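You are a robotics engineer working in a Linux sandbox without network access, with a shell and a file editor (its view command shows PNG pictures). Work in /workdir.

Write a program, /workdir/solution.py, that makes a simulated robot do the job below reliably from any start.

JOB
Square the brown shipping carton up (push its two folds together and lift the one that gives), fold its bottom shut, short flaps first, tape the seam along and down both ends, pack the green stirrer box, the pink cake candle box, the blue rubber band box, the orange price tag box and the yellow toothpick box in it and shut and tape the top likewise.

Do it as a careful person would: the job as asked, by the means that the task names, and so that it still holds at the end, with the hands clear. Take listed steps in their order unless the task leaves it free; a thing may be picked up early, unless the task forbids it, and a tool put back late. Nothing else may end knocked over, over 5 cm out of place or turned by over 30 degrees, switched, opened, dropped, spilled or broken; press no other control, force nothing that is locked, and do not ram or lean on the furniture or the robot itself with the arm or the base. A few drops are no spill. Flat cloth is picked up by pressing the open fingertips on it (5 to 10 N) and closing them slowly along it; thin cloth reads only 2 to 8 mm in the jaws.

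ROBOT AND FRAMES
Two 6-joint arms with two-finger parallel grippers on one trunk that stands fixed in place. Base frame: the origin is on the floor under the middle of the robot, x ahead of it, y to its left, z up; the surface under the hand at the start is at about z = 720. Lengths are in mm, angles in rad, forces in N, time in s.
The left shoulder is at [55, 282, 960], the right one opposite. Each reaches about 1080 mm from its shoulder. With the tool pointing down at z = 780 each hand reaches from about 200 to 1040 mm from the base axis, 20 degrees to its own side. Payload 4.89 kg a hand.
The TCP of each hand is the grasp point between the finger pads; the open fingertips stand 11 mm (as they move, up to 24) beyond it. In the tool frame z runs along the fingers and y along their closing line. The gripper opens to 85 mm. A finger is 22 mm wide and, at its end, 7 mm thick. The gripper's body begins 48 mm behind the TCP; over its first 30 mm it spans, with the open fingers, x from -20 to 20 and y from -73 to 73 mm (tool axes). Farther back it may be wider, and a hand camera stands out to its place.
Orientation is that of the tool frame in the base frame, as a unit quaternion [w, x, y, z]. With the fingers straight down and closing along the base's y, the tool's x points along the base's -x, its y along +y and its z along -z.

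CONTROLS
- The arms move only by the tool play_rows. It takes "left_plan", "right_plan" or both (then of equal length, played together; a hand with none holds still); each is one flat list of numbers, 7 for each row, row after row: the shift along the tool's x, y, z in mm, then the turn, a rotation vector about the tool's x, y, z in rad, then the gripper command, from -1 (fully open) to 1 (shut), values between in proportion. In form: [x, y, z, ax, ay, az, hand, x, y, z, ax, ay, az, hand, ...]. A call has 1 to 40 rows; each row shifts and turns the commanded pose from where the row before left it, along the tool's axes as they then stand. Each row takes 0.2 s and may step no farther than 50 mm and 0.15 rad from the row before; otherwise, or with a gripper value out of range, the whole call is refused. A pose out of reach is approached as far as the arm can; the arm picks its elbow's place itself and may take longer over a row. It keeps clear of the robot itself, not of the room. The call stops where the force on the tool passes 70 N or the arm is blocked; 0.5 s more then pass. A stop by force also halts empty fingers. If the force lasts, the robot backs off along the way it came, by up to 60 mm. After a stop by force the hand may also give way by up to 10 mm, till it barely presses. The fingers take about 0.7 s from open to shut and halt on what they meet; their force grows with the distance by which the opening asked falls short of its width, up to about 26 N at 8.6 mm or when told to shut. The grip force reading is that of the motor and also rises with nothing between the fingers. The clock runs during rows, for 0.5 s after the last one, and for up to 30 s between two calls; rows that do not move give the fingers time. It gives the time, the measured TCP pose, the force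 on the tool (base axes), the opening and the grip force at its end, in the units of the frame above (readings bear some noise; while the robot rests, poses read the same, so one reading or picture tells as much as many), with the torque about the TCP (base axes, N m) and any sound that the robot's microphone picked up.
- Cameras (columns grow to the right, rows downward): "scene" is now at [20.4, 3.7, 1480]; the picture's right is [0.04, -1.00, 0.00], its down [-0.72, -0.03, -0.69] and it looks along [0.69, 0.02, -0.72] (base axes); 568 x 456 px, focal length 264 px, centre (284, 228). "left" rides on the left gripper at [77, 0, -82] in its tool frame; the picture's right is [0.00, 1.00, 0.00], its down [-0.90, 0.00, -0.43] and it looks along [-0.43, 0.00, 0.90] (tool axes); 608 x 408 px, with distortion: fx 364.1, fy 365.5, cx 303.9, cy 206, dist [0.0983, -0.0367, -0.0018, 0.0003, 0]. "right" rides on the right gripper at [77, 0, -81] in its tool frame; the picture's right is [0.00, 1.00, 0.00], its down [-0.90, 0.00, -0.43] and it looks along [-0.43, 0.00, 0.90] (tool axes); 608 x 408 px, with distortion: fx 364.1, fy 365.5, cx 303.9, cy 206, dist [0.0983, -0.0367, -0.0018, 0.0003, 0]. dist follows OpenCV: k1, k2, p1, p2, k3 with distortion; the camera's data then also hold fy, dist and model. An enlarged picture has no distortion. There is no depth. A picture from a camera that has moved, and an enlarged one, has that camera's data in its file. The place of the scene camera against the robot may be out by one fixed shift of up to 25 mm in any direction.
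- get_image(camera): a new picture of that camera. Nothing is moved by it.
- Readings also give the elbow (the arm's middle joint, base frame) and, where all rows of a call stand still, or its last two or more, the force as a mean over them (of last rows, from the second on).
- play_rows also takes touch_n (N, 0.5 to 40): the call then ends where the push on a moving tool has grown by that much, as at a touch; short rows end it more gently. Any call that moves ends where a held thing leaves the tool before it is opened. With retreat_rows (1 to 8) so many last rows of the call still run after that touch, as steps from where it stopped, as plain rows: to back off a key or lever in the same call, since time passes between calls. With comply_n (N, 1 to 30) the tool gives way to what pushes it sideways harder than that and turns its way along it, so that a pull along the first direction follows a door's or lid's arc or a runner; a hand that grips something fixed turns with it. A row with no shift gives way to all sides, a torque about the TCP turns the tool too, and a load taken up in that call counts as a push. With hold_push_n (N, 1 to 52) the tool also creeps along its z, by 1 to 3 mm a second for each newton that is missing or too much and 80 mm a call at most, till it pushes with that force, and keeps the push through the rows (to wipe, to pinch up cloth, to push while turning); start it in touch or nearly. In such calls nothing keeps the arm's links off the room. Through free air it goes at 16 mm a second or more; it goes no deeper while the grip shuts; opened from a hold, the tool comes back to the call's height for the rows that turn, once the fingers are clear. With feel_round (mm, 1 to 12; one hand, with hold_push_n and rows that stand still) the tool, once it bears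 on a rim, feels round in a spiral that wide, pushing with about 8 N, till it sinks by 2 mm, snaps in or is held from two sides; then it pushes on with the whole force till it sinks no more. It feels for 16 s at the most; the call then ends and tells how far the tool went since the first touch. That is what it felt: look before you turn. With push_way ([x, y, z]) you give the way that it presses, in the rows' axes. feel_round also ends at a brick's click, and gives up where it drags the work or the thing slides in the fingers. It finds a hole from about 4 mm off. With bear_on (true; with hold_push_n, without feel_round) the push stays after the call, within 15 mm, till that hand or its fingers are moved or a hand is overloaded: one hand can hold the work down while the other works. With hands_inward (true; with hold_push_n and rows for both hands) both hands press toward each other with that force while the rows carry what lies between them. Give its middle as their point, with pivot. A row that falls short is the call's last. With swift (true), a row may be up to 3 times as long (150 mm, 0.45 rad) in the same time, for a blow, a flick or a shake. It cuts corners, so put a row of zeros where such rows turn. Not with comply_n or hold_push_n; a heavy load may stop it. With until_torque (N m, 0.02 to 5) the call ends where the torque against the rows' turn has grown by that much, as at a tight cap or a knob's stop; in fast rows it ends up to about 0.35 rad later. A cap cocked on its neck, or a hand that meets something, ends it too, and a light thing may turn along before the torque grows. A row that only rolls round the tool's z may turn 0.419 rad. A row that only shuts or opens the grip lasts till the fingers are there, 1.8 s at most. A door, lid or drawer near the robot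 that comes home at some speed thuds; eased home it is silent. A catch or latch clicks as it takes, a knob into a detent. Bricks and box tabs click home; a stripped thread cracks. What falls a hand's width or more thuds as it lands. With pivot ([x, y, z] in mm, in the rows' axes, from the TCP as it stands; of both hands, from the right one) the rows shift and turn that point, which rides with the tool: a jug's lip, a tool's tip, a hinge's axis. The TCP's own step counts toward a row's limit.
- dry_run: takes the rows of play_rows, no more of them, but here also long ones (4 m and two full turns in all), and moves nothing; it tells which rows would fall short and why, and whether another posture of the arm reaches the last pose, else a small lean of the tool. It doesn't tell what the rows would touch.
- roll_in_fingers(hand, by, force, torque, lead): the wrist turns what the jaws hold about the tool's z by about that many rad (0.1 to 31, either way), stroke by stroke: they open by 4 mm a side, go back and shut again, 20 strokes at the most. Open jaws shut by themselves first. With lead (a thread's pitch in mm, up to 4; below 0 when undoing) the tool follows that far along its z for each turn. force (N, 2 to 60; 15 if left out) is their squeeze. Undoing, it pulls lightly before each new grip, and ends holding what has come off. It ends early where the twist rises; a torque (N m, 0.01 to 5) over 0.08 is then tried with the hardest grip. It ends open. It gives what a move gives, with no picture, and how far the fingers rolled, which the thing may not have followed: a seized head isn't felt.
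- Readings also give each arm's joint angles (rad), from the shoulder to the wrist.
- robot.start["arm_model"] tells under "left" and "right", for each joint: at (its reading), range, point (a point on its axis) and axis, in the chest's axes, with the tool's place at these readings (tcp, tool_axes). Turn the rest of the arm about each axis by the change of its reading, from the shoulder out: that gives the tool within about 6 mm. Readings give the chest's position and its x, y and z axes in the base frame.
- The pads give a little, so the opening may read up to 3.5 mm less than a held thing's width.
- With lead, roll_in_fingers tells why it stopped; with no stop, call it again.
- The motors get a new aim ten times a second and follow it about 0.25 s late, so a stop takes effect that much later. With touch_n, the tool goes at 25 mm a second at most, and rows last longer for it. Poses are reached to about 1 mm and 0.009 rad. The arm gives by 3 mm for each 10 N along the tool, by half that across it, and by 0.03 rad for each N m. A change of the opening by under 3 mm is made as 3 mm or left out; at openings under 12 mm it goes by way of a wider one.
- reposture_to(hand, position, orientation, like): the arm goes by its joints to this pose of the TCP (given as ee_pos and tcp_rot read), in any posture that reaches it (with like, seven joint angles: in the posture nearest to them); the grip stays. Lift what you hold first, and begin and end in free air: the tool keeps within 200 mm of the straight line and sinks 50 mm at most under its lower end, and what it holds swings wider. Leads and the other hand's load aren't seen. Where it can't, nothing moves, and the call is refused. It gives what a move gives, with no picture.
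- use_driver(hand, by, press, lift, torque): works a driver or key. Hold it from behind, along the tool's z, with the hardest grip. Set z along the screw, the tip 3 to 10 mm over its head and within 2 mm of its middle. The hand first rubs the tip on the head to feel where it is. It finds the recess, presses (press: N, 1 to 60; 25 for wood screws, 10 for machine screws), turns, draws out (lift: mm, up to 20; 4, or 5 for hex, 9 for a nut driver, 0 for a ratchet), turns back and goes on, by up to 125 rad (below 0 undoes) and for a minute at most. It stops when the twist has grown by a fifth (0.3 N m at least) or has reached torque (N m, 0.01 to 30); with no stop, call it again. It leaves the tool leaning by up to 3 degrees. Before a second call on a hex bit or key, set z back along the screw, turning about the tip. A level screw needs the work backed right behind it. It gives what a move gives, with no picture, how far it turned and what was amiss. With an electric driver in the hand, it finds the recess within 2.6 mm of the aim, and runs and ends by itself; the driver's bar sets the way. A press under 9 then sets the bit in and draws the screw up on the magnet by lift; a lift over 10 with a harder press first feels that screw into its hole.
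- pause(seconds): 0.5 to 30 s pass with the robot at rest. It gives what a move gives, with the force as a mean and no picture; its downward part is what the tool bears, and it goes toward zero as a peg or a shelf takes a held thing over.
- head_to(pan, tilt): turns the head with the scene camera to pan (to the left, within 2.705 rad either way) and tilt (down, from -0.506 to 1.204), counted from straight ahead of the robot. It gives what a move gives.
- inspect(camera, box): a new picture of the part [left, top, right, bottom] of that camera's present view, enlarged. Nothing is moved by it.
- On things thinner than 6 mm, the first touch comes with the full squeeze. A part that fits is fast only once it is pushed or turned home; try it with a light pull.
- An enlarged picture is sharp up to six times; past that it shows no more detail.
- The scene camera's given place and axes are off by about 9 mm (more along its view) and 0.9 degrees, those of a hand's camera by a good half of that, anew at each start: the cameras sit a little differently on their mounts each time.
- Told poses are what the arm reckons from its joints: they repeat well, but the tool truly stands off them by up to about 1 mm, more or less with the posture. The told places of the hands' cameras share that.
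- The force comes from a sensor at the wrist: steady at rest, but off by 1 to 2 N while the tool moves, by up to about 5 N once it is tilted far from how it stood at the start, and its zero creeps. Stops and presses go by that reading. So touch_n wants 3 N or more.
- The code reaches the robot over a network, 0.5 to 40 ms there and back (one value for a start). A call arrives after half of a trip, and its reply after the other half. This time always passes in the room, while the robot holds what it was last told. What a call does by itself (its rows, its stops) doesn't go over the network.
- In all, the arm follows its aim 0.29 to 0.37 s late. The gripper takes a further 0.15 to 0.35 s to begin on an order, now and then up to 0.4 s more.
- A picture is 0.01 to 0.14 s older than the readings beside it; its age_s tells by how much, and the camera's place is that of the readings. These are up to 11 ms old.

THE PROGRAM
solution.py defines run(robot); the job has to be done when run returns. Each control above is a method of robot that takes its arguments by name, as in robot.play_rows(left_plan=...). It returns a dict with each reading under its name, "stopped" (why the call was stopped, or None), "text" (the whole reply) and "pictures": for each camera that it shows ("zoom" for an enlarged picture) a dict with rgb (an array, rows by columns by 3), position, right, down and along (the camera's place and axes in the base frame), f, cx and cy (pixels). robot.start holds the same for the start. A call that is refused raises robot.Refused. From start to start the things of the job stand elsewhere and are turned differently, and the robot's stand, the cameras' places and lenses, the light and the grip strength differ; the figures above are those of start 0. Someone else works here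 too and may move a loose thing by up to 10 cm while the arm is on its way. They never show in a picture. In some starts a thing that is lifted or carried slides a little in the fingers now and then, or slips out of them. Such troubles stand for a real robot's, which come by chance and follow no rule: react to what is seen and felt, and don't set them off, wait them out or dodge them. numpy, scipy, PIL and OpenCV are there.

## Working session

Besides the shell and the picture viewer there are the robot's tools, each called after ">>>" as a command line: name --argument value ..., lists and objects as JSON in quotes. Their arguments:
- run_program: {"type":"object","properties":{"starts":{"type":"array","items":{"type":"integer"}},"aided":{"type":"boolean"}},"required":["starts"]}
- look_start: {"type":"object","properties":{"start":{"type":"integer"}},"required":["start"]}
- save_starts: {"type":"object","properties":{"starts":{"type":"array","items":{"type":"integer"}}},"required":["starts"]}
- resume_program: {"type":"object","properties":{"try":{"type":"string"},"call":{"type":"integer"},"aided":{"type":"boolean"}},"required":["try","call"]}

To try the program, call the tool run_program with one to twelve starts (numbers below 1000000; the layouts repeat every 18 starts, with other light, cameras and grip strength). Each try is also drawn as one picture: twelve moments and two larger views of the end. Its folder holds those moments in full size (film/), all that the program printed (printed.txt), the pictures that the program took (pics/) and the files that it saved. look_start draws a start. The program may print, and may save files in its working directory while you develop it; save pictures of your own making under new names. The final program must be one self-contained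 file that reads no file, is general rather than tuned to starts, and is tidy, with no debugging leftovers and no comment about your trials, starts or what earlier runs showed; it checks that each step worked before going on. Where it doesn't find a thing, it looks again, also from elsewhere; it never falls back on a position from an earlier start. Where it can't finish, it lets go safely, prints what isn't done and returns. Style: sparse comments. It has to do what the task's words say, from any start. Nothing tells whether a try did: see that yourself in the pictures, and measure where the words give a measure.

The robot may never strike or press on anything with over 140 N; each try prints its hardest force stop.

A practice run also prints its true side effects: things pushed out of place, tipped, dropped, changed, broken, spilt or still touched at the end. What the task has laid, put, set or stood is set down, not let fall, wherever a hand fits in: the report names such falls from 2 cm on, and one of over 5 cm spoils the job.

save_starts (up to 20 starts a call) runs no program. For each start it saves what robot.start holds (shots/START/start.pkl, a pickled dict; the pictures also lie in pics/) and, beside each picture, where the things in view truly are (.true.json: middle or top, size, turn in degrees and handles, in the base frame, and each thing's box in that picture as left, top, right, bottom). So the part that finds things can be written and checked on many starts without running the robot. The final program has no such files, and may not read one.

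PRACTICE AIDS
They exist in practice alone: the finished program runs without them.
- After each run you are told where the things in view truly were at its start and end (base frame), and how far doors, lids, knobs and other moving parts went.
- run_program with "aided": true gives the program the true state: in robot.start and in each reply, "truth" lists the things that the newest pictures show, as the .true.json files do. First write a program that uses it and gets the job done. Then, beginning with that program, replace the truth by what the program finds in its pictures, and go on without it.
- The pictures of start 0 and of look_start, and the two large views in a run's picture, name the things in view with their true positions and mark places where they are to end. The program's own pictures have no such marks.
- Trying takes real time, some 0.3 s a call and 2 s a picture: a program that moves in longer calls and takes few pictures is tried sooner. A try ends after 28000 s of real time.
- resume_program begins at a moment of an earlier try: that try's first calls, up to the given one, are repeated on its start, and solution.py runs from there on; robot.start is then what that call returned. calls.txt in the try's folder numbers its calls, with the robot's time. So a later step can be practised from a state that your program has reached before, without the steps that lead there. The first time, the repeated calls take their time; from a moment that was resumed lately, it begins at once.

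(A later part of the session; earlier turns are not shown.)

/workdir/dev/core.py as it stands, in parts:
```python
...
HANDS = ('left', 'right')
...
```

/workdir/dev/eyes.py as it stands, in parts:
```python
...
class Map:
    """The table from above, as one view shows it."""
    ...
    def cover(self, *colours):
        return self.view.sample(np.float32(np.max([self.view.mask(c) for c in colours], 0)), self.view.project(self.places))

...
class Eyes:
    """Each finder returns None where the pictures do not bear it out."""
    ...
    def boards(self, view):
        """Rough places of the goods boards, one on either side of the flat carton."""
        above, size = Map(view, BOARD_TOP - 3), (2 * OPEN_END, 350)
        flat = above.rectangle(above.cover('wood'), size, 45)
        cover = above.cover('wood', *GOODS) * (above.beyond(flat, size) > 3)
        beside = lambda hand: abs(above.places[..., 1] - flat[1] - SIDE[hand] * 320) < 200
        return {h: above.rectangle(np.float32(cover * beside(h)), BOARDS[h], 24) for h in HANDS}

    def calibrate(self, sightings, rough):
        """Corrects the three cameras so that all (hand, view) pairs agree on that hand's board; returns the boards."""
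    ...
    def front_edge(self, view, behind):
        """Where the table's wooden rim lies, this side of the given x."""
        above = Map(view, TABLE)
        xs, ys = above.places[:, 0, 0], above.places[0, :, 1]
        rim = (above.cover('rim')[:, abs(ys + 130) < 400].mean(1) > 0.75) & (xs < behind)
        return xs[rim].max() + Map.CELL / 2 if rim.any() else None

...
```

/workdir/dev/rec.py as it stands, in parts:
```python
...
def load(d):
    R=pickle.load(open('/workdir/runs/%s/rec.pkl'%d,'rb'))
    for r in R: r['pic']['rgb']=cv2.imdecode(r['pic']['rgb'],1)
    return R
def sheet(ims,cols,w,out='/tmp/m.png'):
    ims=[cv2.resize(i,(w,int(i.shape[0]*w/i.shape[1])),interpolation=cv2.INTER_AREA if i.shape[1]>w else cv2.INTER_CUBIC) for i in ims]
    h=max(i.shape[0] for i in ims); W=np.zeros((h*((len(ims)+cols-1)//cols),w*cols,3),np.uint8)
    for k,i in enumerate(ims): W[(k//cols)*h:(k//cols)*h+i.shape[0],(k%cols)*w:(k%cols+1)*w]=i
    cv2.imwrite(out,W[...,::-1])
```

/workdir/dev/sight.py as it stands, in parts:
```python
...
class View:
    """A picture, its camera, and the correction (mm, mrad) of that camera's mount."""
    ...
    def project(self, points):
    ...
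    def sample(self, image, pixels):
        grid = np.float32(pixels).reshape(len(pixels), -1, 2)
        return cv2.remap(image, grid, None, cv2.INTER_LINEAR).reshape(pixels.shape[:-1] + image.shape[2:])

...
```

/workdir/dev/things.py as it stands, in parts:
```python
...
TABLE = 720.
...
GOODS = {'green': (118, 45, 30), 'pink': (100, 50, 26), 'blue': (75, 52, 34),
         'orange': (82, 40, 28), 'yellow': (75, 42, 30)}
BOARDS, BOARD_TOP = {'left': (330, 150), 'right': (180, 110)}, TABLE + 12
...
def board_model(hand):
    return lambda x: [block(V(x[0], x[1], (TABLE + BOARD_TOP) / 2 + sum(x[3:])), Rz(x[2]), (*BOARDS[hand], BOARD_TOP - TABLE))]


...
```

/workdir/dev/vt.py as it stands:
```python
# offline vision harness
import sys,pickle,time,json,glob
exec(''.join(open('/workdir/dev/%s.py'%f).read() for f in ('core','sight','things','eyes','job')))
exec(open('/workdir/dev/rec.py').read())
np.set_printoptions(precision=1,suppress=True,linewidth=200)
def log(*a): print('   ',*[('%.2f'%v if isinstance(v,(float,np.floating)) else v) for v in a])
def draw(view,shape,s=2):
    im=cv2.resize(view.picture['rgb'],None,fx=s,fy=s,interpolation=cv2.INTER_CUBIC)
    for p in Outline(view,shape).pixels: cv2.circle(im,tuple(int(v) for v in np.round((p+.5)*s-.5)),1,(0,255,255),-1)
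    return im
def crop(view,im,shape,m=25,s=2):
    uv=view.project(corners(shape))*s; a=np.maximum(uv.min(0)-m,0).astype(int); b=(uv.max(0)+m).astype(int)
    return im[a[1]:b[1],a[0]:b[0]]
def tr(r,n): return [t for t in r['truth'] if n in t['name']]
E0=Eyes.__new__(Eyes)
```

```bash
cd /workdir; sed -n 1,380p dev/job.py
```

```text
# ---------------------------------------------------------------- the job

FOOT = 90.  # where the lower middle crease of the flat carton ends, from its middle
BITE = 17.  # how far the fingertips reach down the goods
HAND_OUTLINE = np.array([(x, s * y, z) for s in (1, -1) for x, y, z in (
    (11, 38, 21), (-11, 38, 21), (14, 60, -27), (-14, 60, -27), (20, 68, -80), (-20, 68, -80),
    (-53, 25, -83), (-53, 25, -120), (100, 20, -85), (100, 20, -116))], float)
CARRY = TABLE + SHUT_END + OPEN_END + 45


def on_flap(angle, radius, lean=0.):
    """(inward, up) from the hinge of a fingertip that pushes a flap's outer face; 0 degrees is upright."""
    if angle >= -lean:
        return V(radius * sin(angle) - SKIN * cos(angle), radius * cos(angle) + SKIN * sin(angle))
    return on_flap(angle, FLAP, -angle) + (FLAP - radius) * V(sin(lean), -cos(lean))


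def arc(start, end, step=8.):
    return np.linspace(start, end, int(np.ceil(abs(end - start) / step)) + 1)[1:]


def in_reach(hand, pose):
    wrist = pose[0] - 242 * pose[1][:, 2]
    return np.linalg.norm(wrist - V(60, 420 * SIDE[hand], 960)) < 897


class Job:
    def __init__(self, robot):
        self.arms = Arms(robot)
        self.eyes = Eyes(robot, self.arms)
        self.boards = self.edge = self.lane = self.spot = self.box = self.gun = None
        self.put_back = self.gun_way = self.holding = None

    def both(self, *pairs, **options):
        return self.arms.move(*map(list, zip(*pairs)), **options)

    def clear(self):
        """Hands high, out of the scene camera's way."""
        self.arms.move(left=(V(660, 300, TABLE + 450), DOWN, OPEN), right=(V(660, -260, TABLE + 450), DOWN, OPEN))

    def park(self, *hands):
        """Fingers down beside the carton: the way between postures that lie half a turn apart."""
        self.arms.move(**{h: (V(self.edge + 90, self.lane + SIDE[h] * 240, TABLE + 260), DOWN) for h in hands or HANDS})

    def survey(self):
        a, e = self.arms, self.eyes
        for distance in (380, 340, 420):
            self.clear()
            whole = e.table()
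            rough = e.boards(whole)
            sightings = [(h, e.scene(board_model(h)(rough[h]), 50)) for h in HANDS]
            for turn, back, inward in ((50, 20, -10), (0, 0, 60), (-90, 20, 40)):
                a.move(**{h: looking_at(V(rough[h][0] - back, rough[h][1] - SIDE[h] * inward, BOARD_TOP),
                                        Rz(SIDE[h] * turn) @ DOWN, distance) for h in HANDS})
                sightings += zip(HANDS, e.hands(*HANDS))
            self.boards = e.calibrate(sightings, rough)
            self.edge = self.boards and e.front_edge(whole, self.boards['left'](-160, 0)[0])
            if self.edge:
                break
            e.forget()
        else:
            raise Trouble('the goods boards and the table edge were not found')
        self.gun = e.gun(whole)
        self.lane = max(-118., (self.boards['left'](0, -75)[1] + self.boards['right'](0, 55)[1]) / 2)
        self.spot = np.clip(700., self.edge + 100, self.edge + 140), self.lane
        log('survey', self.edge, self.lane, self.gun and (self.gun.o, self.gun.yaw))

    def at_spot(self, height):
        return Frame((*self.spot, TABLE + height), 0)

    def see_carton(self, model, guess, more, hands=()):
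        """Finds the carton again; returns its frame and its further figures."""
        a, e = self.arms, self.eyes
        x = e.carton(model, guess, more, hands)
        if x is None and hands:
            a.move(right=looking_at(guess(-30, 0, SHUT_END), flat_side('right', 30), 380))
            x = e.carton(model, guess, more, hands)
        elif x is None:
            free = {h: a.aim[h] for h in HANDS if not a.holds(h)}
            self.park(*free)
            a.move(**{h: looking_at(guess.o, flat_side(h, 15), 440) + (OPEN,) for h in free})
            x = e.carton(model, guess, more, tuple(free))
            self.park(*free)
            a.move(**free)
        if x is None:
            raise Trouble('the carton is not to be seen as it should be')
        return Frame((x[0], x[1], guess.o[2]), x[2]), x[3:]

    def see_standing(self, guess, *flaps, hands=()):
        box, more = self.see_carton(standing_model(guess.o[2] - TABLE), guess, (0, *flaps), hands)
        if abs(more[0]) > 12:
            raise Trouble('the carton is out of square')
        box.flaps = more[1:]
        return box

    # ---- squaring up

    def see_flat(self):
        a, e = self.arms, self.eyes
        flat = e.flat()
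        if not flat:
            self.clear()
            flat = e.flat()
        if not flat:
            a.move(right=looking_at(V(self.edge + 160, self.lane, TABLE), DOWN, 460))
            flat = e.flat('right')
        if not flat:
            raise Trouble('the flat carton was not found')
        return flat

    def lay_out(self):
        """Slides the flat carton to where there is room for a hand at each fold."""
        a, board = self.arms, self.boards['right']
        goal = Frame((board(-90, 55)[0] + 12, max(board(-90, 55)[1], board(50, 55)[1]) + 179, TABLE), 0)
        grip = lambda f, z: tip_at(f(0, 0, z), f.R @ DOWN, OPEN)
        flat = self.see_flat()
        for tries in range(7):
            miss = goal.o - flat.o
            if np.all(abs(V(*miss[:2], flat.yaw)) < V(5, 3, 1.5) * (1 + 0.15 * max(0, tries - 2))):
                return flat
            a.move(right=[grip(flat, 120), grip(flat, 26)] if a.aim['right'][0][2] > TABLE + 150 else grip(flat, 26))
            before, flat = flat, self.see_flat()
            if not flat.near(before, 10, 4) or not a.move(right=grip(flat, 2), step=5, touch=4):
                a.move(right=grip(before, 160))
                continue
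            z = a.aim['right'][0][2] - reach(OPEN) - TABLE - 5
            end = Frame(goal.o + np.clip(0.08 * miss, -8, 8), np.clip(-0.2 * flat.yaw, -2, 2))
            a.move(right=[grip(flat, z), grip(end, z)], step=14, turn=0.04)
            a.move(right=grip(end, 70))
            flat = self.see_flat()
        raise Trouble('the flat carton could not be slid into place')

    def square_up(self):
        for _ in range(3):
            flat = self.lay_out()
            if self.push_open(flat):
                guess = Frame(flat(0, FOOT - 55, END_WALL), flat.yaw)
                self.box, (skew,) = self.see_carton(lying_model(OPEN_END), guess, (0,))
                if abs(skew) > 20:
                    raise Trouble('the carton sprang back')
                return
        raise Trouble('the flat carton does not stay in its place')

    def push_open(self, flat):
        """Pushes the folds together, lifts the left one, and bends the creases past square so that they stay."""
        a = self.arms

        def fold(hand, y, z, lean):
            x, gap = (-4, 44.) if hand == 'left' else (-32, SHUT)
            return tip_at(flat(x, y, z), flat.R @ flat_side(hand, lean), gap, -11)

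        a.move(left=[fold('left', 179, 90, 2), fold('left', 179, 18, 2)],
               right=[fold('right', -183, 90, -1), fold('right', -183, 18, -1)])
        again = self.eyes.flat()
        if again and not again.near(flat, 7, 3):
            a.move(**{h: a.by(h, 150 * UP) for h in HANDS})
            self.park()
            return False
        a.move(left=fold('left', 179, -4, 2), step=4, touch=3)
        floor = a.pose('left')[0][2] - fold('left', 179, 0.5, 2)[0][2]
        log('floor', floor)
        a.move(left=fold('left', 179, floor + 3.5, 2), right=fold('right', -183, floor + 1.2, -1), step=8)

        def opened(angle):
            """The hands at the two folds, with the left wall pair standing at this angle."""
            foot = V(np.interp(angle, [0, 20, 80], [-35, -35, FOOT]), 3.5)
            high, low = foot + 210 * V(cos(angle), sin(angle)), foot - V(140, 0)
            span = np.linalg.norm(high - low)
            press = max(5., span - 328) / 2
            high = high + (low - high) / span * press
            lean = np.interp(angle, [0, 30, 100], [-1, -1, 42])
            lift = 1.2 + 22 * max(0., sin(lean))
            slack = 3.5 * sin(angle) - min(press, np.interp(angle, [40, 90], [12, 1])) + lift * max(0., -cos(angle))
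            return fold('left', high[0], floor + high[1], 2), fold('right', low[0] - slack, floor + lift, lean)

        a.move(*opened(0), step=3)
        log('push', a.force('left'), a.force('right'))
        for angles in (arc(0, 12, 2), arc(12, 40, 4), arc(40, 100, 5)):
            self.both(*map(opened, angles), step=20)
            log('opened', angles[-1], a.force('left'), a.force('right'), note(self))

        def on_top(angle, above):
            point = flat(-4, FOOT + 210 * cos(angle) - 45, floor + 3.5 + 210 * sin(angle) + above)
            return tip_at(point, flat.R @ flat_side('right', 32), 44., 11)

        a.move(right=[fold('right', -112, 60, 30), fold('right', -120, 240, 22), on_top(100, 40), on_top(100, 14)])
        log('alone', a.force('left'), note(self))
        free = a.force('right')
        if not a.move(right=on_top(100, -8), step=3, touch=3):
            raise Trouble('the carton did not stand up')
        top = (a.aim['right'][0] - on_top(100, 0)[0])[2] - 3
        a.move(right=on_top(100, top), step=3)
        log('top', top, a.force('left'), a.force('right'), note(self))
        a.move(left=[a.by('left', V(0, 15, 5)), a.by('left', V(0, 70, 40))], step=20)
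        log('right alone', a.force('right'), note(self))
        for angle in arc(100, 134, 4):
            # With less weight on it, the carton would roll over instead of bending.
            top -= np.clip(0.3 * (5 - (a.force('right') - free)[2]), -0.3, 0.7)
            a.move(right=on_top(angle, top))
            log('over', angle, top, a.force('right') - free, note(self) if angle > 124 else '')
        a.rest(8)
        a.move(right=[on_top(t, top) for t in arc(134, 86, 4)])
        log('back', a.force('right'), note(self))
        a.move(right=[on_top(84, 10), on_top(84, 50)], step=10)
        self.park()
        log('rest', note(self))
        return True

    # ---- turning over

    def tumble(self, start, goal, below, ahead, roll=-45, nearer=0.):
        """Takes the carton between both hands and turns it by a quarter, its near end going up."""
        def palms(frame, roll, half, turned=0.):
            poses, (along, _, high) = [], Ry(turned) @ V(-nearer, 0, 0)
            for s in (1, -1):
                out, up = V(0, s, 0), Ry(roll) @ UP
                z, x = -cos(30) * out - sin(30) * up, -sin(30) * out + cos(30) * up
                poses.append(tip_at(frame(along, s * half, high), frame.R @ np.array([x, np.cross(z, x), z]).T, 50., 11))
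            return poses

        raised = lambda f, z: Frame(f.o + z * UP, f.yaw)
        hold = HALF_Y + SKIN - 4
        self.both(palms(raised(start, 110), roll / 2, 120), palms(start, roll, 100))
        self.both(palms(start, roll, hold), step=6)
        log('squeeze', self.arms.force('left'), self.arms.force('right'))
        way = []
        for t in np.r_[0, arc(0, 90, 7.5)]:
            o = start.o + (goal.o - start.o) * t / 90
            o[2] = TABLE + below * cos(t) + ahead * sin(t) + 8
            way.append(palms(Frame(o, start.yaw + (goal.yaw - start.yaw) * t / 90), t + roll, hold, t))
        self.both(*way, step=30)
        log('turned', self.arms.force('left'), self.arms.force('right'))
        self.both(palms(raised(goal, -0.5), 90 + roll, hold, 90), step=3)
        self.both(palms(goal, 90 + roll, 85, 90), step=6)
        self.both(palms(raised(goal, 100), 10, 120))
        log('tumbled', note(self))

    def stand_bottom_up(self):
        self.tumble(self.box, self.at_spot(OPEN_END), END_WALL, OPEN_END)
        self.park()
        self.box = self.see_standing(self.at_spot(OPEN_END), 0, 0)

    def turn_over(self):
        self.park()
        self.tumble(self.see_standing(self.box), self.at_spot(END_WALL), OPEN_END, END_WALL)
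        lying, _ = self.see_carton(lying_model(SHUT_END), self.at_spot(END_WALL), (0,))
        self.tumble(lying, self.at_spot(SHUT_END), END_WALL, SHUT_END, -60, 15)
        self.park()
        self.box = self.see_standing(self.at_spot(SHUT_END), 0, 0)

    # ---- flaps

    def rest_beside(self, *hands):
        self.arms.move(**{h: (self.box(-20, SIDE[h] * 250, OPEN_END + 80), flat_side(h)) for h in hands or HANDS})

    def spread(self):
        """Bends the long flaps outward, which makes room for the hands' cameras."""
        box = self.box

        def inside(angle, radius=50., clear=0.):
            out, up = on_flap(angle, radius) - V(clear, 0)
            return [tip_at(box(0, SIDE[h] * (HALF_Y + out), LONG_HINGE + up), box.R @ flat_side(h, 22), SHUT, 11)
                    for h in HANDS]

        self.both(inside(0, 130, 0), inside(0, 90, 16), inside(0, 50, 16))
        self.both(*map(inside, arc(0, 100)), step=15)
        log('spread', note(self))
        self.both(*map(inside, arc(100, 40, 10)), inside(15, 130))
        self.rest_beside()

    def gather(self):
        """Brings the spread long flaps upright again."""
        a, box = self.arms, self.box

        def outside(angle, clear=0.):
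            inward, up = on_flap(angle, 58) - V(clear, 0)
            return [tip_at(box(0, SIDE[h] * (HALF_Y - inward), LONG_HINGE + up), box.R @ flat_side(h, 3), SHUT, -11)
                    for h in HANDS]

        self.both([shifted(p, 90 * UP) for p in outside(-65, 12)], outside(-65, 12))
        self.both(*map(outside, arc(-65, 6)), step=12)
        log('gather', a.force('left'), a.force('right'), note(self))
        a.rest(4)
        self.both(*map(outside, arc(6, -45, 10)), [shifted(p, 80 * UP) for p in outside(-45, 12)])

    def set_flaps(self, bend, angle):
        """Bends the long flaps till they are seen to rest near this angle."""
        for _ in range(3):
            bend()
            self.box = self.see_standing(self.box, angle, angle)
            if np.all(abs(self.box.flaps - angle) < 20):
                return
        raise Trouble('the long flaps do not stay as they were bent')

    def shut(self):
        """Folds the short flaps, then the long ones; ends with the left hand holding both long flaps down."""
        a, box = self.arms, self.box

        def near(angle, radius=62., clear=0.):
            inward, up = on_flap(angle, radius) - V(clear, 0)
            return tip_at(box(inward - HALF_X, 34, SHORT_HINGE + up), box.R @ flat_side('left', 12), OPEN, 11, -OPEN / 2)

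        def far(angle, radius=44., clear=0.):
            inward, up = on_flap(angle, radius) - V(clear, 0)
            return tip_at(box(HALF_X - inward, -40, SHORT_HINGE + up), box.R @ flat_side('right', 12), SHUT, 11, 6.5)

        def backing(angle, radius=48., clear=0.):
            inward, up = on_flap(angle, radius) - V(clear, 0)
            aside = np.interp(angle, [8, 48], [11, 0])  # keeps this wrist off the other arm's elbow
            R = box.R @ Ry(angle) @ Rx(-aside) @ Ry(-42 - angle) @ DOWN
            return tip_at(box(inward - HALF_X, -5, SHORT_HINGE + up), R, 54., -11)

        a.move(left=[shifted(backing(0, 90, 50), V(0, 120, 0)), backing(0, 60, 40), backing(0, 48, 16)],
               right=[shifted(far(0, 100), V(-40, -160, 0)), shifted(far(0, 50, 20), V(0, -100, 0)), far(0, 44, 20)])
        log('ready', note(self))
        a.move(left=[backing(t) for t in np.r_[0, arc(0, 48)]], right=[far(t) for t in np.r_[0, arc(0, 48)]], step=10)
        log('half', a.force('left'), a.force('right'), note(self))
        a.move(right=[far(t) for t in arc(48, 94)], step=15)
        log('far', a.force('left'), a.force('right'), note(self))
        a.move(left=[backing(t) for t in arc(48, 8, 10)] + [backing(0, 110, 20), near(0, 125, 10), near(0, 52, 10)])
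        log('again', a.force('left'), a.force('right'), note(self))
        a.move(left=[near(t, np.interp(t, [0, 48], [52, 62])) for t in arc(0, 90, 7)], step=15)
        log('near', a.force('left'), a.force('right'), note(self))
        a.move(right=[far(94, 44), shifted(far(90), V(0, -5, 95))], left=shifted(near(90), -3.5 * UP))
        log('short', a.force('left'), a.lag('left'), note(self))

        def right_flap(angle, press):
            """The fingers' end bears on the flap's top edge, which keeps the carton from sliding away."""
            lean = np.clip(33 - angle, 22, 55)
            radius = np.interp(angle, [50, 90], [FLAP, 50])
            touch = min(11, (FLAP - radius) / sin(angle + lean)) if angle + lean < 90 else -11
            off = SKIN + touch * cos(angle + lean)
            inward, up = radius * sin(angle) - off * cos(angle), radius * cos(angle) + off * sin(angle)
            R = box.R @ flat_side('right', lean)
            return tip_at(box(30, inward - HALF_Y, LONG_HINGE + up) + press * R[:, 2], R, SHUT)

        left_start, right_start = box.flaps
        start = right_flap(right_start, -30)
        a.move(right=[(V(*start[0][:2], box.o[2] + OPEN_END + 70), start[1]), start, right_flap(right_start, -8)])
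        a.move(right=right_flap(right_start, 3.5), step=3)
        log('edge', a.force('left'), a.force('right'), note(self))
        for angles in (arc(right_start, 20, 5), arc(20, 50, 6), arc(50, 90, 6)):
            a.move(right=[right_flap(t, 3.5) for t in angles], step=15)
            log('right flap', a.force('left'), a.force('right'), note(self))
        a.move(right=a.by('right', -3.5 * UP), step=3)
        log('right flap', a.force('left'), a.force('right'), note(self))

        def left_flap(angle, clear=0.):
            inward, up = on_flap(angle, np.interp(angle, [20, 80], [58, 45])) - V(clear, 0)
            return tip_at(box(-80, HALF_Y - inward, LONG_HINGE + up), box.R @ Ry(-30) @ DOWN, 54., 11, 27)

        start = left_flap(left_start, 14)
        a.move(left=[a.by('left', V(0, 8, 100)), (V(*start[0][:2], box.o[2] + OPEN_END + 45), *start[1:]), start])
        free = a.force('left')
        a.move(left=[left_flap(t) for t in arc(left_start, 40)], step=15)
        log('left half', a.force('left'), a.force('right'), note(self))
        a.move(left=[left_flap(t) for t in arc(40, 90)] + [shifted(left_flap(90), -6 * UP)], step=15)
        a.move(right=a.by('right', V(0, -50, 70)))
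        self.bear(free, 17)
        log('left flap', a.force('left'), a.lag('left'), note(self))
        a.move(right=looking_at(box(30, 0, SHUT_END), flat_side('right', 15), 330) + (OPEN,))
        if abs(a.pose('left')[0][2] - left_flap(90)[0][2]) > 9:
            raise Trouble('the flaps do not lie flat')
        self.box = self.see_standing(box, hands=HANDS)

    # ---- taping

    def take_gun(self):
        a, e = self.arms, self.eyes
        for _ in range(5):
            guess = self.gun.o if self.gun else self.boards['right'](50, -170)
            a.move(right=looking_at(guess, Rz(-20) @ DOWN, 330 if self.gun else 450) + (OPEN,))
            self.gun = e.gun(*e.hands('right'))
            if not self.gun:
                a.move(right=(V(660, -260, TABLE + 450), DOWN))
                self.gun = e.gun(e.table()) or e.gun(*e.hands('right'))
                continue
            gun = self.gun
```

```bash
cd /workdir; sed -n 381,760p dev/job.py
```

```text
            log('gun at', gun.o, gun.yaw)
            # Turned to the right as far as it may be, so that the wrist keeps off the wall.
            p, R = gun(*GUN_GRIP), Rz(np.clip(-7, gun.yaw - 15, gun.yaw)) @ GUN_AXES
            above, close = (p + V(20, 50, 105), R, 60.), (p + V(-10, 0, 50), R, 60.)
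            a.move(right=above)
            view, = e.hands('right')
            if view.share(view.mask('red'), gun(*HUB) + grid([-20, 0, 20], [-20, 0, 20], [0])) < 0.6:
                continue
            a.move(right=close)
            if not a.move(right=(p,), step=20, touch=8):
                a.grip('right', SHUT)
            log('gun', a.gap('right'), a.force('right'))
            if abs(a.gap('right') - HANDLE_GAP) > 3:
                a.grip('right', 60.)
                a.move(right=[close, above])
                continue
            upright = V(self.edge + 170, self.lane - 185, TABLE + 420), Ry(85) @ Rx(90) @ GUN_AXES
            way = [(p, R), (p + V(0, 0, 50), R), (p + V(20, 60, 95), R), upright]
            self.gun_way, self.put_back = self.gun_way or way, self.put_gun
            for pose in way[1:]:
                if self.has_gun():
                    a.move(right=pose)
            if self.has_gun():
                return
        raise Trouble('the tape gun could not be taken')

    def has_gun(self):
        if self.arms.gap('right') < HANDLE_GAP - 7:
            self.put_back = None
        return self.put_back is not None

    def put_gun(self):
        a, self.put_back = self.arms, None
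        p = self.gun_way[0][0]
        a.move(right=self.gun_way[:0:-1] + [(p + 24 * UP,)])
        a.move(right=(p - 10 * UP,), step=3, touch=4)
        log('gun down', a.aim['right'][0] - p)
        a.grip('right', 60.)
        a.move(right=[(p + V(-10, 0, 50),), (p + V(20, 50, 105),), (p + V(20, 150, 200), DOWN)])

    def bear(self, free, force):
        """The left hand presses down with this force."""
        a = self.arms
        for _ in range(6):
            missing = force - (a.force('left') - free)[2]
            if abs(missing) < 2:
                break
            a.move(left=a.by('left', -np.clip(missing / 2.4, -4, 4) * UP), step=4)
        self.holding = a.aim['left']

    def hold(self, pose, force):
        """The left hand comes down on the shut flaps."""
        a = self.arms
        a.move(left=[shifted(pose, 50 * UP), shifted(pose, 12 * UP)])
        free = a.force('left')
        a.move(left=shifted(pose, -3 * UP), step=4)
        self.bear(free, force)

    def hold_seam(self):
        self.hold(tip_at(self.box(-80, 0, SHUT_END), self.box.R @ Ry(-30) @ DOWN, 54., 11), 17)

    def gun_in_hand(self):
        """How far the gun has turned between the fingers, and the way from its roller to the grip."""
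        a = self.arms
        for shift in (V(0, 0, 0), V(-40, -40, -20), V(20, -50, 30)):
            a.move(right=shifted(self.gun_way[-1], shift))
            a.rest()
            p, R = a.pose('right')
            axes, lever = R @ GUN_AXES.T, ROLLER - GUN_GRIP
            off = self.eyes.roller(p + axes @ lever, axes)
            if off is not None:
                lever += V(off[0], 0, off[1])
                sag = np.degrees(np.arctan2(-lever[2], lever[0]))
                return sag, -Ry(-sag) @ lever

    def ready_gun(self):
        """Has the gun in hand; takes it anew where it sits badly."""
        for tries in range(3):
            if not self.has_gun():
                self.take_gun()
            seat = self.gun_in_hand()
            log('sag', seat)
            if seat and (abs(seat[0]) < 6.5 or tries == 2):
                return seat
            if self.has_gun():
                self.put_gun()
        raise Trouble('the roller of the tape gun is not to be seen')

    def draw_strip(self, sag, lever):
        """One strip toward the robot: up the far end, along the seam, down the near end. False if none came off."""
        a, box = self.arms, self.box
        end, top, low = END_WALL + ROLLER_R, SHUT_END + ROLLER_R, SHUT_END - 58
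        a.move(left=self.holding, step=4)  # any stop in between has eased this hand too

        def gun(x, z, lean):
            axes = box.R @ Ry(90 - lean) @ Rx(90)
            return box(x, 0, z) + axes @ lever, axes @ Ry(-sag) @ GUN_AXES, SHUT

        def roller():
            p, R = a.pose('right')
            return box.local(p - R @ (Ry(-sag) @ GUN_AXES).T @ lever)

        def roll(stations, into, give, off):
            """Runs the roller through (x, z, lean, force); off is how far the aim lies inside the face."""
            for i, (x, z, lean, force) in enumerate(stations):
                for _ in range(9):
                    a.move(right=gun(*V(x, z) + off * into, lean), step=7)
                    push = -(box.R.T @ (a.force('right') - free))[[0, 2]] @ into
                    log('  roll %.0f %.0f off %.1f push %.1f gap %.1f' % (x, z, off, push, a.gap('right')), roller(), a.force('left'))
                    off += give * np.clip(force - push, -4, 4) + (2 if push < 1 else 0)
                    if abs(force - push) < 1.5 or i and push > 3:
                        break
                else:
                    raise Trouble('the roller does not bear on the carton')
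            return off

        a.move(right=[gun(end + 14, top + 35, 5), gun(end + 14, low, 5)])
        free = a.force('right')
        roll([(end, z, 5, 5.5) for z in (low, low + 18, low + 36, low + 50)], V(-1, 0), 1.4, 4)
        far = roller()[0] - ROLLER_R + 2.5
        a.move(right=[gun(far + 14, low + 52, 5), gun(far + 14, top + 6, 5), gun(far - 10, top + 6, 8)], step=7)
        free = a.force('right')
        down = roll([(far - x, top, 8, 9) for x in (10, 45, 75, 105, 135)], V(0, -1), 0.42, 2)
        beside = box(40, 165, SHUT_END + 95), box.R @ flat_side('left', 25), OPEN
        a.move(left=[a.by('left', V(-15, 0, 40)), shifted(beside, V(-110, 0, 0)), beside])
        if not self.eyes.taped(*self.eyes.hands('left'), box, range(45, 100, 10), [0]).any():
            a.move(left=[shifted(beside, V(-110, 0, 0)), (box(-110, 40, SHUT_END + 80), box.R @ Ry(-30) @ DOWN, 54.)])
            self.hold_seam()
            a.move(right=gun(far - 120, top + 45, 5))
            return False
        leaning = (145, 12, 8.5), (165, 24, 8), (185, 36, 7), (205, 48, 6.5)
        down = roll([(far - x, top, lean, force) for x, lean, force in leaning], V(0, -1), 0.45, down)
        self.hold(tip_at(box(35, 40, SHUT_END), box.R @ flat_side('left', 25), 54., 11), 16)
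        near = far - 2 * END_WALL
        a.move(right=[gun(near - 10, top - down, 48), gun(near - 20, top - down - 2, 48),
                      gun(near - 20, SHUT_END - 6, 48)], step=5)
        free = a.force('right')
        roll([(near - ROLLER_R, z, 48, 5.5) for z in (SHUT_END - 7, low + 36, low + 18, low)], V(1, 0), 1.1, 4)
        a.move(right=[gun(near - 26, low, 48), gun(near - 38, low + 12, 36), gun(near - 38, SHUT_END - 10, 22),
                      gun(near - 35, top + 45, 5)], step=25)
        a.move(left=[a.by('left', V(0, 10, 30)), a.by('left', V(-40, 170, 100))])
        a.move(right=self.gun_way[-1])
        return True

    def strip_lies(self):
        """Whether tape shows along the seam and down both ends."""
        a, e = self.arms, self.eyes
        self.box = box = self.see_standing(self.box)
        view = e.scene(standing_model(box.o[2] - TABLE)((*box.o[:2], box.yaw, 0)), 10)
        if not (e.taped(view, box, range(-98, 99, 7), [0]).all() and e.taped(view, box, [-END_WALL], range(-38, -7, 5)).all()):
            return False
        beside, R = a.aim['left'], box.R @ Ry(-25) @ Rz(180) @ DOWN
        a.move(left=(box(END_WALL + 58, 95, SHUT_END + 160) - R @ CAMERA, R, SHUT))
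        far_end = e.taped(*e.hands('left'), box, [END_WALL], range(-38, -13, 6)).mean() > 0.5
        a.move(left=beside)
        return far_end

    def tape(self):
        a = self.arms
        for _ in range(3):
            seat = self.ready_gun()
            try:
                if not self.draw_strip(*seat):
                    continue
            except Trouble:
                if self.has_gun():
                    raise
                a.move(right=a.by('right', 80 * UP))
                continue
            if self.strip_lies():
                return self.put_gun()
            a.move(left=(self.box(-110, 40, SHUT_END + 90), self.box.R @ Ry(-30) @ DOWN, 54.))
            self.hold_seam()
        raise Trouble('the tape does not lie along the whole seam')

    # ---- packing

    def seek(self, name, tops, stage):
        """Looks for one of the goods, more thoroughly at each stage."""
        a, e = self.arms, self.eyes
        levels = BOARD_TOP, TABLE
        if stage == 0:
            return e.goods(name, [e.table()], enough=0.7)
        if stage == 2:
            a.move(left=(self.box(0, 0, OPEN_END + 90), flat_side('left'), OPEN))
            views, levels = e.hands('left'), {TABLE + 4 * SKIN, *tops.values()}
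        else:
            out, z = 260 if stage == 1 else 190, CARRY + 50 * stage
            a.move(**{h: (V(min(self.boards[h].o[0], 800), self.lane + SIDE[h] * out, z), flat_side(h), OPEN) for h in HANDS})
            views = e.hands(*HANDS) + [e.table()]
        found = e.goods(name, views, levels, fallen=True)
        self.rest_beside()
        return found

    def clears(self, pose):
        """Whether the hand keeps off the open carton and its spread flaps."""
        x, y, z = self.box.local(pose[0] + HAND_OUTLINE @ pose[1].T).T
        return not np.any((abs(x) < END_WALL + 6) & (abs(y) < HALF_Y + 8 + np.clip(z - 30, 0, 52)) & (z < OPEN_END))

    def grasp(self, hand, thing, size, along=0., play=15.):
        """The poses above and at a box, to take it across its width; they lean as far as reach and room need."""
        level = thing.R @ Rz(wrap(thing.yaw + 90 - 30 * SIDE[hand]) + 30 * SIDE[hand] - thing.yaw) @ flat_side(hand)
        for about_x, about_y in sorted(product(range(-24, 25, 3), range(-33, 34, 3)), key=np.linalg.norm):
            p, R, _ = tip_at(thing(along, 0, size[2] / 2 - BITE), level @ Rx(about_x) @ Ry(about_y), size[1])
            poses = [(p - back * R[:, 2], R, min(OPEN, size[1] + play + abs(about_x) / 3)) for back in (105, 40, 0)]
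            if all(in_reach(hand, pose) and self.clears(pose) for pose in poses):
                return poses

    def nudge(self, hand, thing, size, way):
        """Presses the fingertips on a box and slides it off what crowds it; returns where it should be now."""
        a, shift = self.arms, 28 * way * V(1, 1, 0)
        on_top = tip_at(thing(0, 0, size[2] / 2) - size[1] / 5 * way, a.aim[hand][1], SHUT)
        a.go(hand, [shifted(on_top, 50 * UP), shifted(on_top, 14 * UP)], step=20)
        if a.go(hand, shifted(on_top, -10 * UP), step=3, touch=3):
            a.go(hand, [a.by(hand, -2 * UP), a.by(hand, shift - 2 * UP)], step=6)
        a.go(hand, a.by(hand, 40 * UP))
        return Frame(thing.o + shift, thing.yaw)

    def pick(self, hand, name, thing, size):
        """Takes the box and lifts it; returns its size and its seat in the hand, or None."""
        a, e = self.arms, self.eyes
        hover = lambda point: a.go(hand, (V(min(point[0], 820), point[1], CARRY), flat_side(hand)))
        seat, way_out, play = None, None, 15
        hover(thing.o)
        for _ in range(7):
            poses = self.grasp(hand, thing, size)
            if not poses:
                break
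            a.go(hand, poses[0])
            view, = e.hands(hand)
            before, (thing, size) = thing, e.goods_near(name, thing, size, view) or (None, size)
            poses = thing and self.grasp(hand, thing, size, e.room(thing, size, view), play)
            if not poses:
                break
            if way_out is not None and thing.near(before, 5, 6):
                thing, way_out, play = self.nudge(hand, thing, size, way_out), None, 23
                continue
            way_out = None
            if not thing.near(before, 14, 12):
                continue
            above, close, at = poses
            a.go(hand, close)
            free = a.moment(hand)
            if a.go(hand, at, step=15, touch=5):
                way_out = at[1][:, 1] * np.sign((a.moment(hand) - free) @ at[1][:, 0])
                log(name, 'touch', a.aim[hand][0] - at[0], a.force(hand), 100 * (a.moment(hand) - free), way_out)
                continue
            a.grip(hand, SHUT)
            log(name, 'gap', a.gap(hand), thing.o, thing.yaw)
            if abs(a.gap(hand) - size[1] + 1.5) < 4:
                x, _, z = thing.R[:, 0] @ at[1]
                seat = np.r_[(thing.o - at[0]) @ at[1] * V(1, 0, 1), np.degrees(np.arctan(-z / x))]
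                self.put_back = lambda: self.set_down(hand, above[:2], at, size)
                a.go(hand, above[:2], step=30)
                break
            a.grip(hand, at[2])
        if a.aim[hand][0][2] < TABLE + 100:
            a.go(hand, (a.aim[hand][0] - 80 * a.aim[hand][1][:, 2],))
        hover(a.aim[hand][0])
        if seat is not None and a.gap(hand) > size[1] - 7:
            return size, seat

    def set_down(self, hand, above, at, size):
        a = self.arms
        a.go(hand, [(V(*a.aim[hand][0][:2], CARRY),), (V(*above[0][:2], CARRY),), above])
        a.go(hand, at[:2], step=10, touch=3)
        a.grip(hand, size[1] + 12.)
        a.go(hand, [above, (V(*above[0][:2], CARRY),)])

    def place(self, hand, name, size, seat, end, level):
        """Sets the held box down across the carton, at one end; returns where it is seen there."""
        a, e = self.arms, self.eyes
        for tries in range(3):
            self.box = box = self.see_standing(self.box, *self.box.flaps)
            over = V(*box(-25, 0)[:2], CARRY), box.R @ flat_side(hand)
            a.go(hand, over)
            if a.gap(hand) < size[1] - 7:
                return None
            seat = e.held(name, size, hand, seat)
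            if abs(seat[0]) > 24 or abs(seat[3]) > 30:
                break
            tilt, play = np.clip(seat[3], -6, 6), max(0, 62 - size[0] / 2)
            aside = np.clip(SIDE[hand] * seat[0], -play, play)
            lying = Frame(V(*box(end * min(46, 70 - size[1] / 2), aside)[:2], level + size[2] / 2), box.yaw + 90)
            # The hand leans toward the middle, so that its body clears the end wall.
            for lean in (7, 11, 15)[:2 + end]:
                R = box.R @ Ry(-lean * end) @ flat_side(hand) @ Ry(-tilt)
                p = lying.o + UP * (1.5 + size[1] / 2 * sin(lean) + size[0] / 2 * abs(sin(seat[3] - tilt))) - R @ seat[:3]
                if in_reach(hand, (p, R)):
                    break
            above = p - 105 * R[:, 2], R
            a.go(hand, above, step=25)
            a.go(hand, (p,), step=15, touch=3.5)
            short = a.aim[hand][0][2] - p[2]
            log(name, 'down', short, seat, lean, a.force(hand))
            if short < 10 + 4 * tries:
                a.grip(hand, size[1] + 6.)
                self.put_back = None
                a.go(hand, [(a.aim[hand][0] - 30 * R[:, 2],), above, over], step=30)
                a.go(hand, shifted(over, 25 * UP) + (OPEN,))
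                return e.goods_near(name, lying, size, *e.hands(hand))
            a.go(hand, [above, over], step=25)
            self.rest_beside(hand)
        self.put_back()

    def pack(self):
        """Two stacks, one on each of the bottom's short flaps."""
        self.set_flaps(self.spread, -47)
        tops = {end: TABLE + 4 * SKIN for end in (1, -1)}
        for name, end in zip(GOODS, (1, -1, 1, -1, -1)):
            found, stage = None, 0
            for _ in range(16):
                if not found:
                    found, stage = self.seek(name, tops, stage % 4), stage + 1
                    continue
                thing, size = found
                x, y, _ = self.box.local(thing.o)
                if abs(x) < HALF_X and abs(y) < HALF_Y:
                    break
                if tops[end] + size[2] > TABLE + SHUT_END + SHORT_HINGE:
                    end = min(tops, key=tops.get)
                hand, found = 'left' if y > 0 else 'right', None
                held = self.pick(hand, name, thing, size)
                if held:
                    found, stage = self.place(hand, name, *held, end, tops[end]), 2
                self.put_back = None
                self.rest_beside(hand)
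            else:
                raise Trouble('the %s box could not be packed' % name)
            points = corners([block(thing.o, thing.R, size)])
            for side in tops:
                if (side * self.box.local(points)[:, 0]).max() > 22:
                    stacked = tops[side] + size[2]
                    tops[side] = stacked if abs(points[:, 2].max() - stacked) < 8 else max(tops[side], points[:, 2].max())
            log(name, 'packed', self.box.local(thing.o), tops, note(self, name))
        self.box = self.see_standing(self.box, *self.box.flaps)
        self.set_flaps(self.gather, -10)

    def let_go(self):
        """Lays down what is held and takes the hands away."""
        a = self.arms
        raised = lambda hand: a.go(hand, a.by(hand, UP * np.clip(TABLE + 330 - a.aim[hand][0][2], 40, 180)), step=20)
        for action in (lambda: raised('right'), lambda: raised('left'), self.put_back):
            try:
                action and action()
            except (Trouble, a.robot.Refused) as trouble:
                print('While letting go:', trouble)


def run(robot):
    job = Job(robot)
    steps = [('find the things', job.survey),
             ('square the carton up', job.square_up),
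             ('stand it bottom up', job.stand_bottom_up),
             ('shut the bottom', job.shut),
             ('tape the bottom', job.tape),
             ('turn it over', job.turn_over),
             ('pack the goods', job.pack),
             ('shut the top', job.shut),
             ('tape the top', job.tape)]
    for i, (_, step) in enumerate(steps):
        try:
            step()
        except Exception as trouble:
            job.let_go()
            print('Stopped: %s. Not done: %s.' % (trouble, ', '.join(name for name, _ in steps[i:])))
            return
    print('The carton is packed, shut and taped.')
```

```bash
cd /workdir; cat dev/rec.py; cat runs/036_start1095/pics/005_zoom.json; cat > dev/pic.py <<'EOF'
exec(open('/workdir/dev/vt.py').read())
from PIL import Image
def P(d,n):
    f=glob.glob('/workdir/runs/%s/pics/%03d_*.png'%(d,n))[0]
    j=json.load(open(f[:-4]+'.json')); j=j.get('camera',j)
    j['rgb']=np.array(Image.open(f).convert('RGB'))
    for k in ('position','right','down','along'): j[k]=np.array(j[k])
    return j
EOF
python3 -c "
from PIL import Image
a=[Image.open('runs/036_start%s/pics/005_zoom.png'%s) for s in (1095,1183)]
print([x.size for x in a])
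m=Image.new('RGB',(max(x.width for x in a),sum(x.height for x in a)))
m.paste(a[0],(0,0));m.paste(a[1],(0,a[0].height));m.save('/tmp/m.png')"
```

```text
import pickle,cv2,numpy as np
def load(d):
    R=pickle.load(open('/workdir/runs/%s/rec.pkl'%d,'rb'))
    for r in R: r['pic']['rgb']=cv2.imdecode(r['pic']['rgb'],1)
    return R
def sheet(ims,cols,w,out='/tmp/m.png'):
    ims=[cv2.resize(i,(w,int(i.shape[0]*w/i.shape[1])),interpolation=cv2.INTER_AREA if i.shape[1]>w else cv2.INTER_CUBIC) for i in ims]
    h=max(i.shape[0] for i in ims); W=np.zeros((h*((len(ims)+cols-1)//cols),w*cols,3),np.uint8)
    for k,i in enumerate(ims): W[(k//cols)*h:(k//cols)*h+i.shape[0],(k%cols)*w:(k%cols+1)*w]=i
    cv2.imwrite(out,W[...,::-1])
{"position": [21.1, 0.1, 1480.9], "right": [0.0006, -1.0, 0.0], "down": [-0.7165, -0.0004, -0.6976], "along": [0.6976, 0.0004, -0.7165], "f": 479.6, "cx": 215.6, "cy": 227.1, "age_s": 0.027}[(568, 456), (568, 456)]
```

View /tmp/m.png

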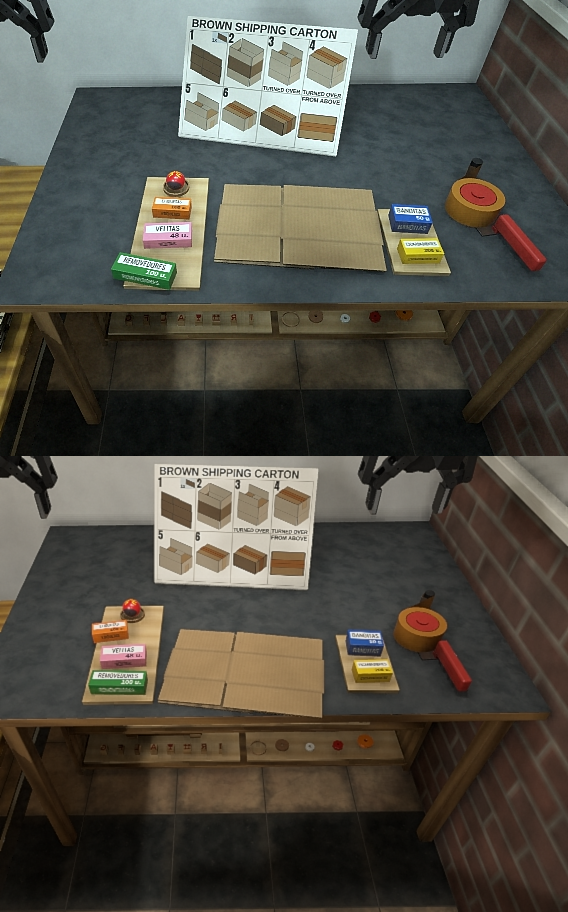

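```bash
cd /workdir; cat runs/036_start1095/pics/011_left.json; echo; cat > /tmp/t1.py <<'EOF'
exec(open('/workdir/dev/pic.py').read())
import os
for d in ('036_start1095','036_start1183'):
    E=Eyes.__new__(Eyes); E.fix={c:np.zeros(6) for c in ('scene',)+HANDS}
    fs=sorted(glob.glob('/workdir/runs/%s/pics/*.png'%d)); fs=[os.path.basename(f) for f in fs if int(os.path.basename(f)[:3])>=5][:9]
    print(fs)
    vs=[View(P(d,int(f[:3])),E.fix['scene' if 'zoom' in f else f[4:-4]]) for f in fs]
    rough=E.boards(vs[0]); print(rough)
    B=E.calibrate([(HANDS[i%2],v) for i,v in enumerate(vs[1:])],rough)
    if B:
        print(B['left'].o,B['left'].yaw, E.front_edge(vs[0],B['left'](-160,0)[0]))
        above = Map(vs[0], TABLE)
        xs, ys = above.places[:, 0, 0], above.places[0, :, 1]
        c=above.cover('rim')[:, abs(ys + 130) < 400].mean(1)
        print([(int(x),round(float(v),2)) for x,v in zip(xs,c) if x<720])
EOF
python3 /tmp/t1.py
```

```text
{"position": [623.4, -14.9, 1074.7], "right": [-0.7643, 0.6448, -0.0004], "down": [0.5825, 0.6907, 0.4285], "along": [0.2766, 0.3273, -0.9036], "f": 364.1, "cx": 303.9, "cy": 206.0, "fy": 365.5, "dist": [0.0983, -0.0367, -0.0018, 0.0003, 0], "model": "radial", "age_s": 0.026}
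['005_zoom.png', '006_zoom.png', '007_zoom.png', '011_left.png', '012_right.png', '015_left.png', '016_right.png', '020_left.png', '021_right.png']
{'left': array([748., 100.,  -3.]), 'right': array([ 836., -600.,  -24.])}
    board left [759.   99.6  -2.4  -6. ] 0.93
    board right [ 836.9 -596.4  -32.1   -3.4] 0.40
    board left [755.1 114.4  -2.5  -5.7] 0.67
    board right [ 839.1 -588.7  -23.2  -24.5] 0.25
    board left [754.  107.4  -2.5  -5.3] 0.86
    board right [ 830.8 -573.8  -31.4  -22.1] 0.26
    board left [743.5 105.3  -2.6  -6.5] 0.83
    board right [ 789.1 -542.9  -18.8   16.8] 0.25
['005_zoom.png', '006_zoom.png', '007_zoom.png', '011_left.png', '012_right.png', '015_left.png', '016_right.png', '020_left.png', '021_right.png']
{'left': array([860., 208.,   0.]), 'right': array([ 820., -344.,   -3.])}
    board left [887.8 214.1   0.4 -17. ] 0.59
    board right [ 828.9 -342.5   -1.7    0.7] 0.80
    board left [841.6 223.5   0.  -12.1] 0.74
    board right [ 796.2 -326.7   -1.3   -3.9] 0.98
    board left [845.1 227.7   0.3  -9.9] 0.96
    board right [ 795.4 -327.1   -1.4   -1.9] 0.85
    board left [856.6 225.6   0.2 -10.4] 0.93
    board right [ 795.7 -329.6   -1.    -3.5] 0.71
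    calibrated [ 849.3  221.7    0.2  796.4 -328.5   -2.6  -14.4   42.2  -15.5   22.1    0.7   13.5   -1.1    6.7   -8.4   -3.7  -12.9   -4.3   -2.4    4.4   -2.5    4.6    1.7   23.2] [61.8 80.5 66.3 96.6 93.1 88.4 92.6 71.1]
[849.3 221.7 732. ] 0.23909759029316816 634.0
[(420, 0.94), (424, 0.94), (428, 0.95), (432, 0.94), (436, 0.93), (440, 0.93), (444, 0.92), (448, 0.94), (452, 0.93), (456, 0.92), (460, 0.93), (464, 0.93), (468, 0.94), (472, 0.94), (476, 0.93), (480, 0.92), (484, 0.92), (488, 0.92), (492, 0.91), (496, 0.9), (500, 0.87), (504, 0.87), (508, 0.88), (512, 0.88), (516, 0.8), (520, 0.81), (524, 0.92), (528, 0.93), (532, 0.93), (536, 0.94), (540, 0.94), (544, 0.93), (548, 0.9), (552, 0.89), (556, 0.87), (560, 0.88), (564, 0.88), (568, 0.91), (572, 0.92), (576, 0.93), (580, 0.91), (584, 0.9), (588, 0.86), (592, 0.86), (596, 0.93), (600, 0.91), (604, 0.89), (608, 0.89), (612, 0.91), (616, 0.99), (620, 1.0), (624, 1.0), (628, 1.0), (632, 1.0), (636, 0.75), (640, 0.16), (644, 0.14), (648, 0.18), (652, 0.22), (656, 0.25), (660, 0.27), (664, 0.3), (668, 0.34), (672, 0.37), (676, 0.45), (680, 0.56), (684, 0.59), (688, 0.59), (692, 0.59), (696, 0.6), (700, 0.69), (704, 0.64), (708, 0.5), (712, 0.6), (716, 0.6)]
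```

```bash
cd /workdir; cat > /tmp/t2.py <<'EOF'
exec(open('/workdir/dev/pic.py').read())
Z=np.zeros(6)
v=View(P('036_start1183',6),Z); m=board_model('left')
a=draw(v,m((887.8,214.1,0.4,-17)),1)
v2=View(P('036_start1095',5),Z)
ab=Map(v2,BOARD_TOP-3)
c=np.uint8(255*np.dstack([ab.cover('wood'),ab.cover(*GOODS),ab.cover('wood')]))[::-1,::-1]
t=v2.sample(v2.picture['rgb'],v2.project(ab.places))[::-1,::-1]
sheet([a,np.ascontiguousarray(np.vstack([c,t]))],2,568)
EOF
python3 /tmp/t2.py
```

```text
(no output)
```

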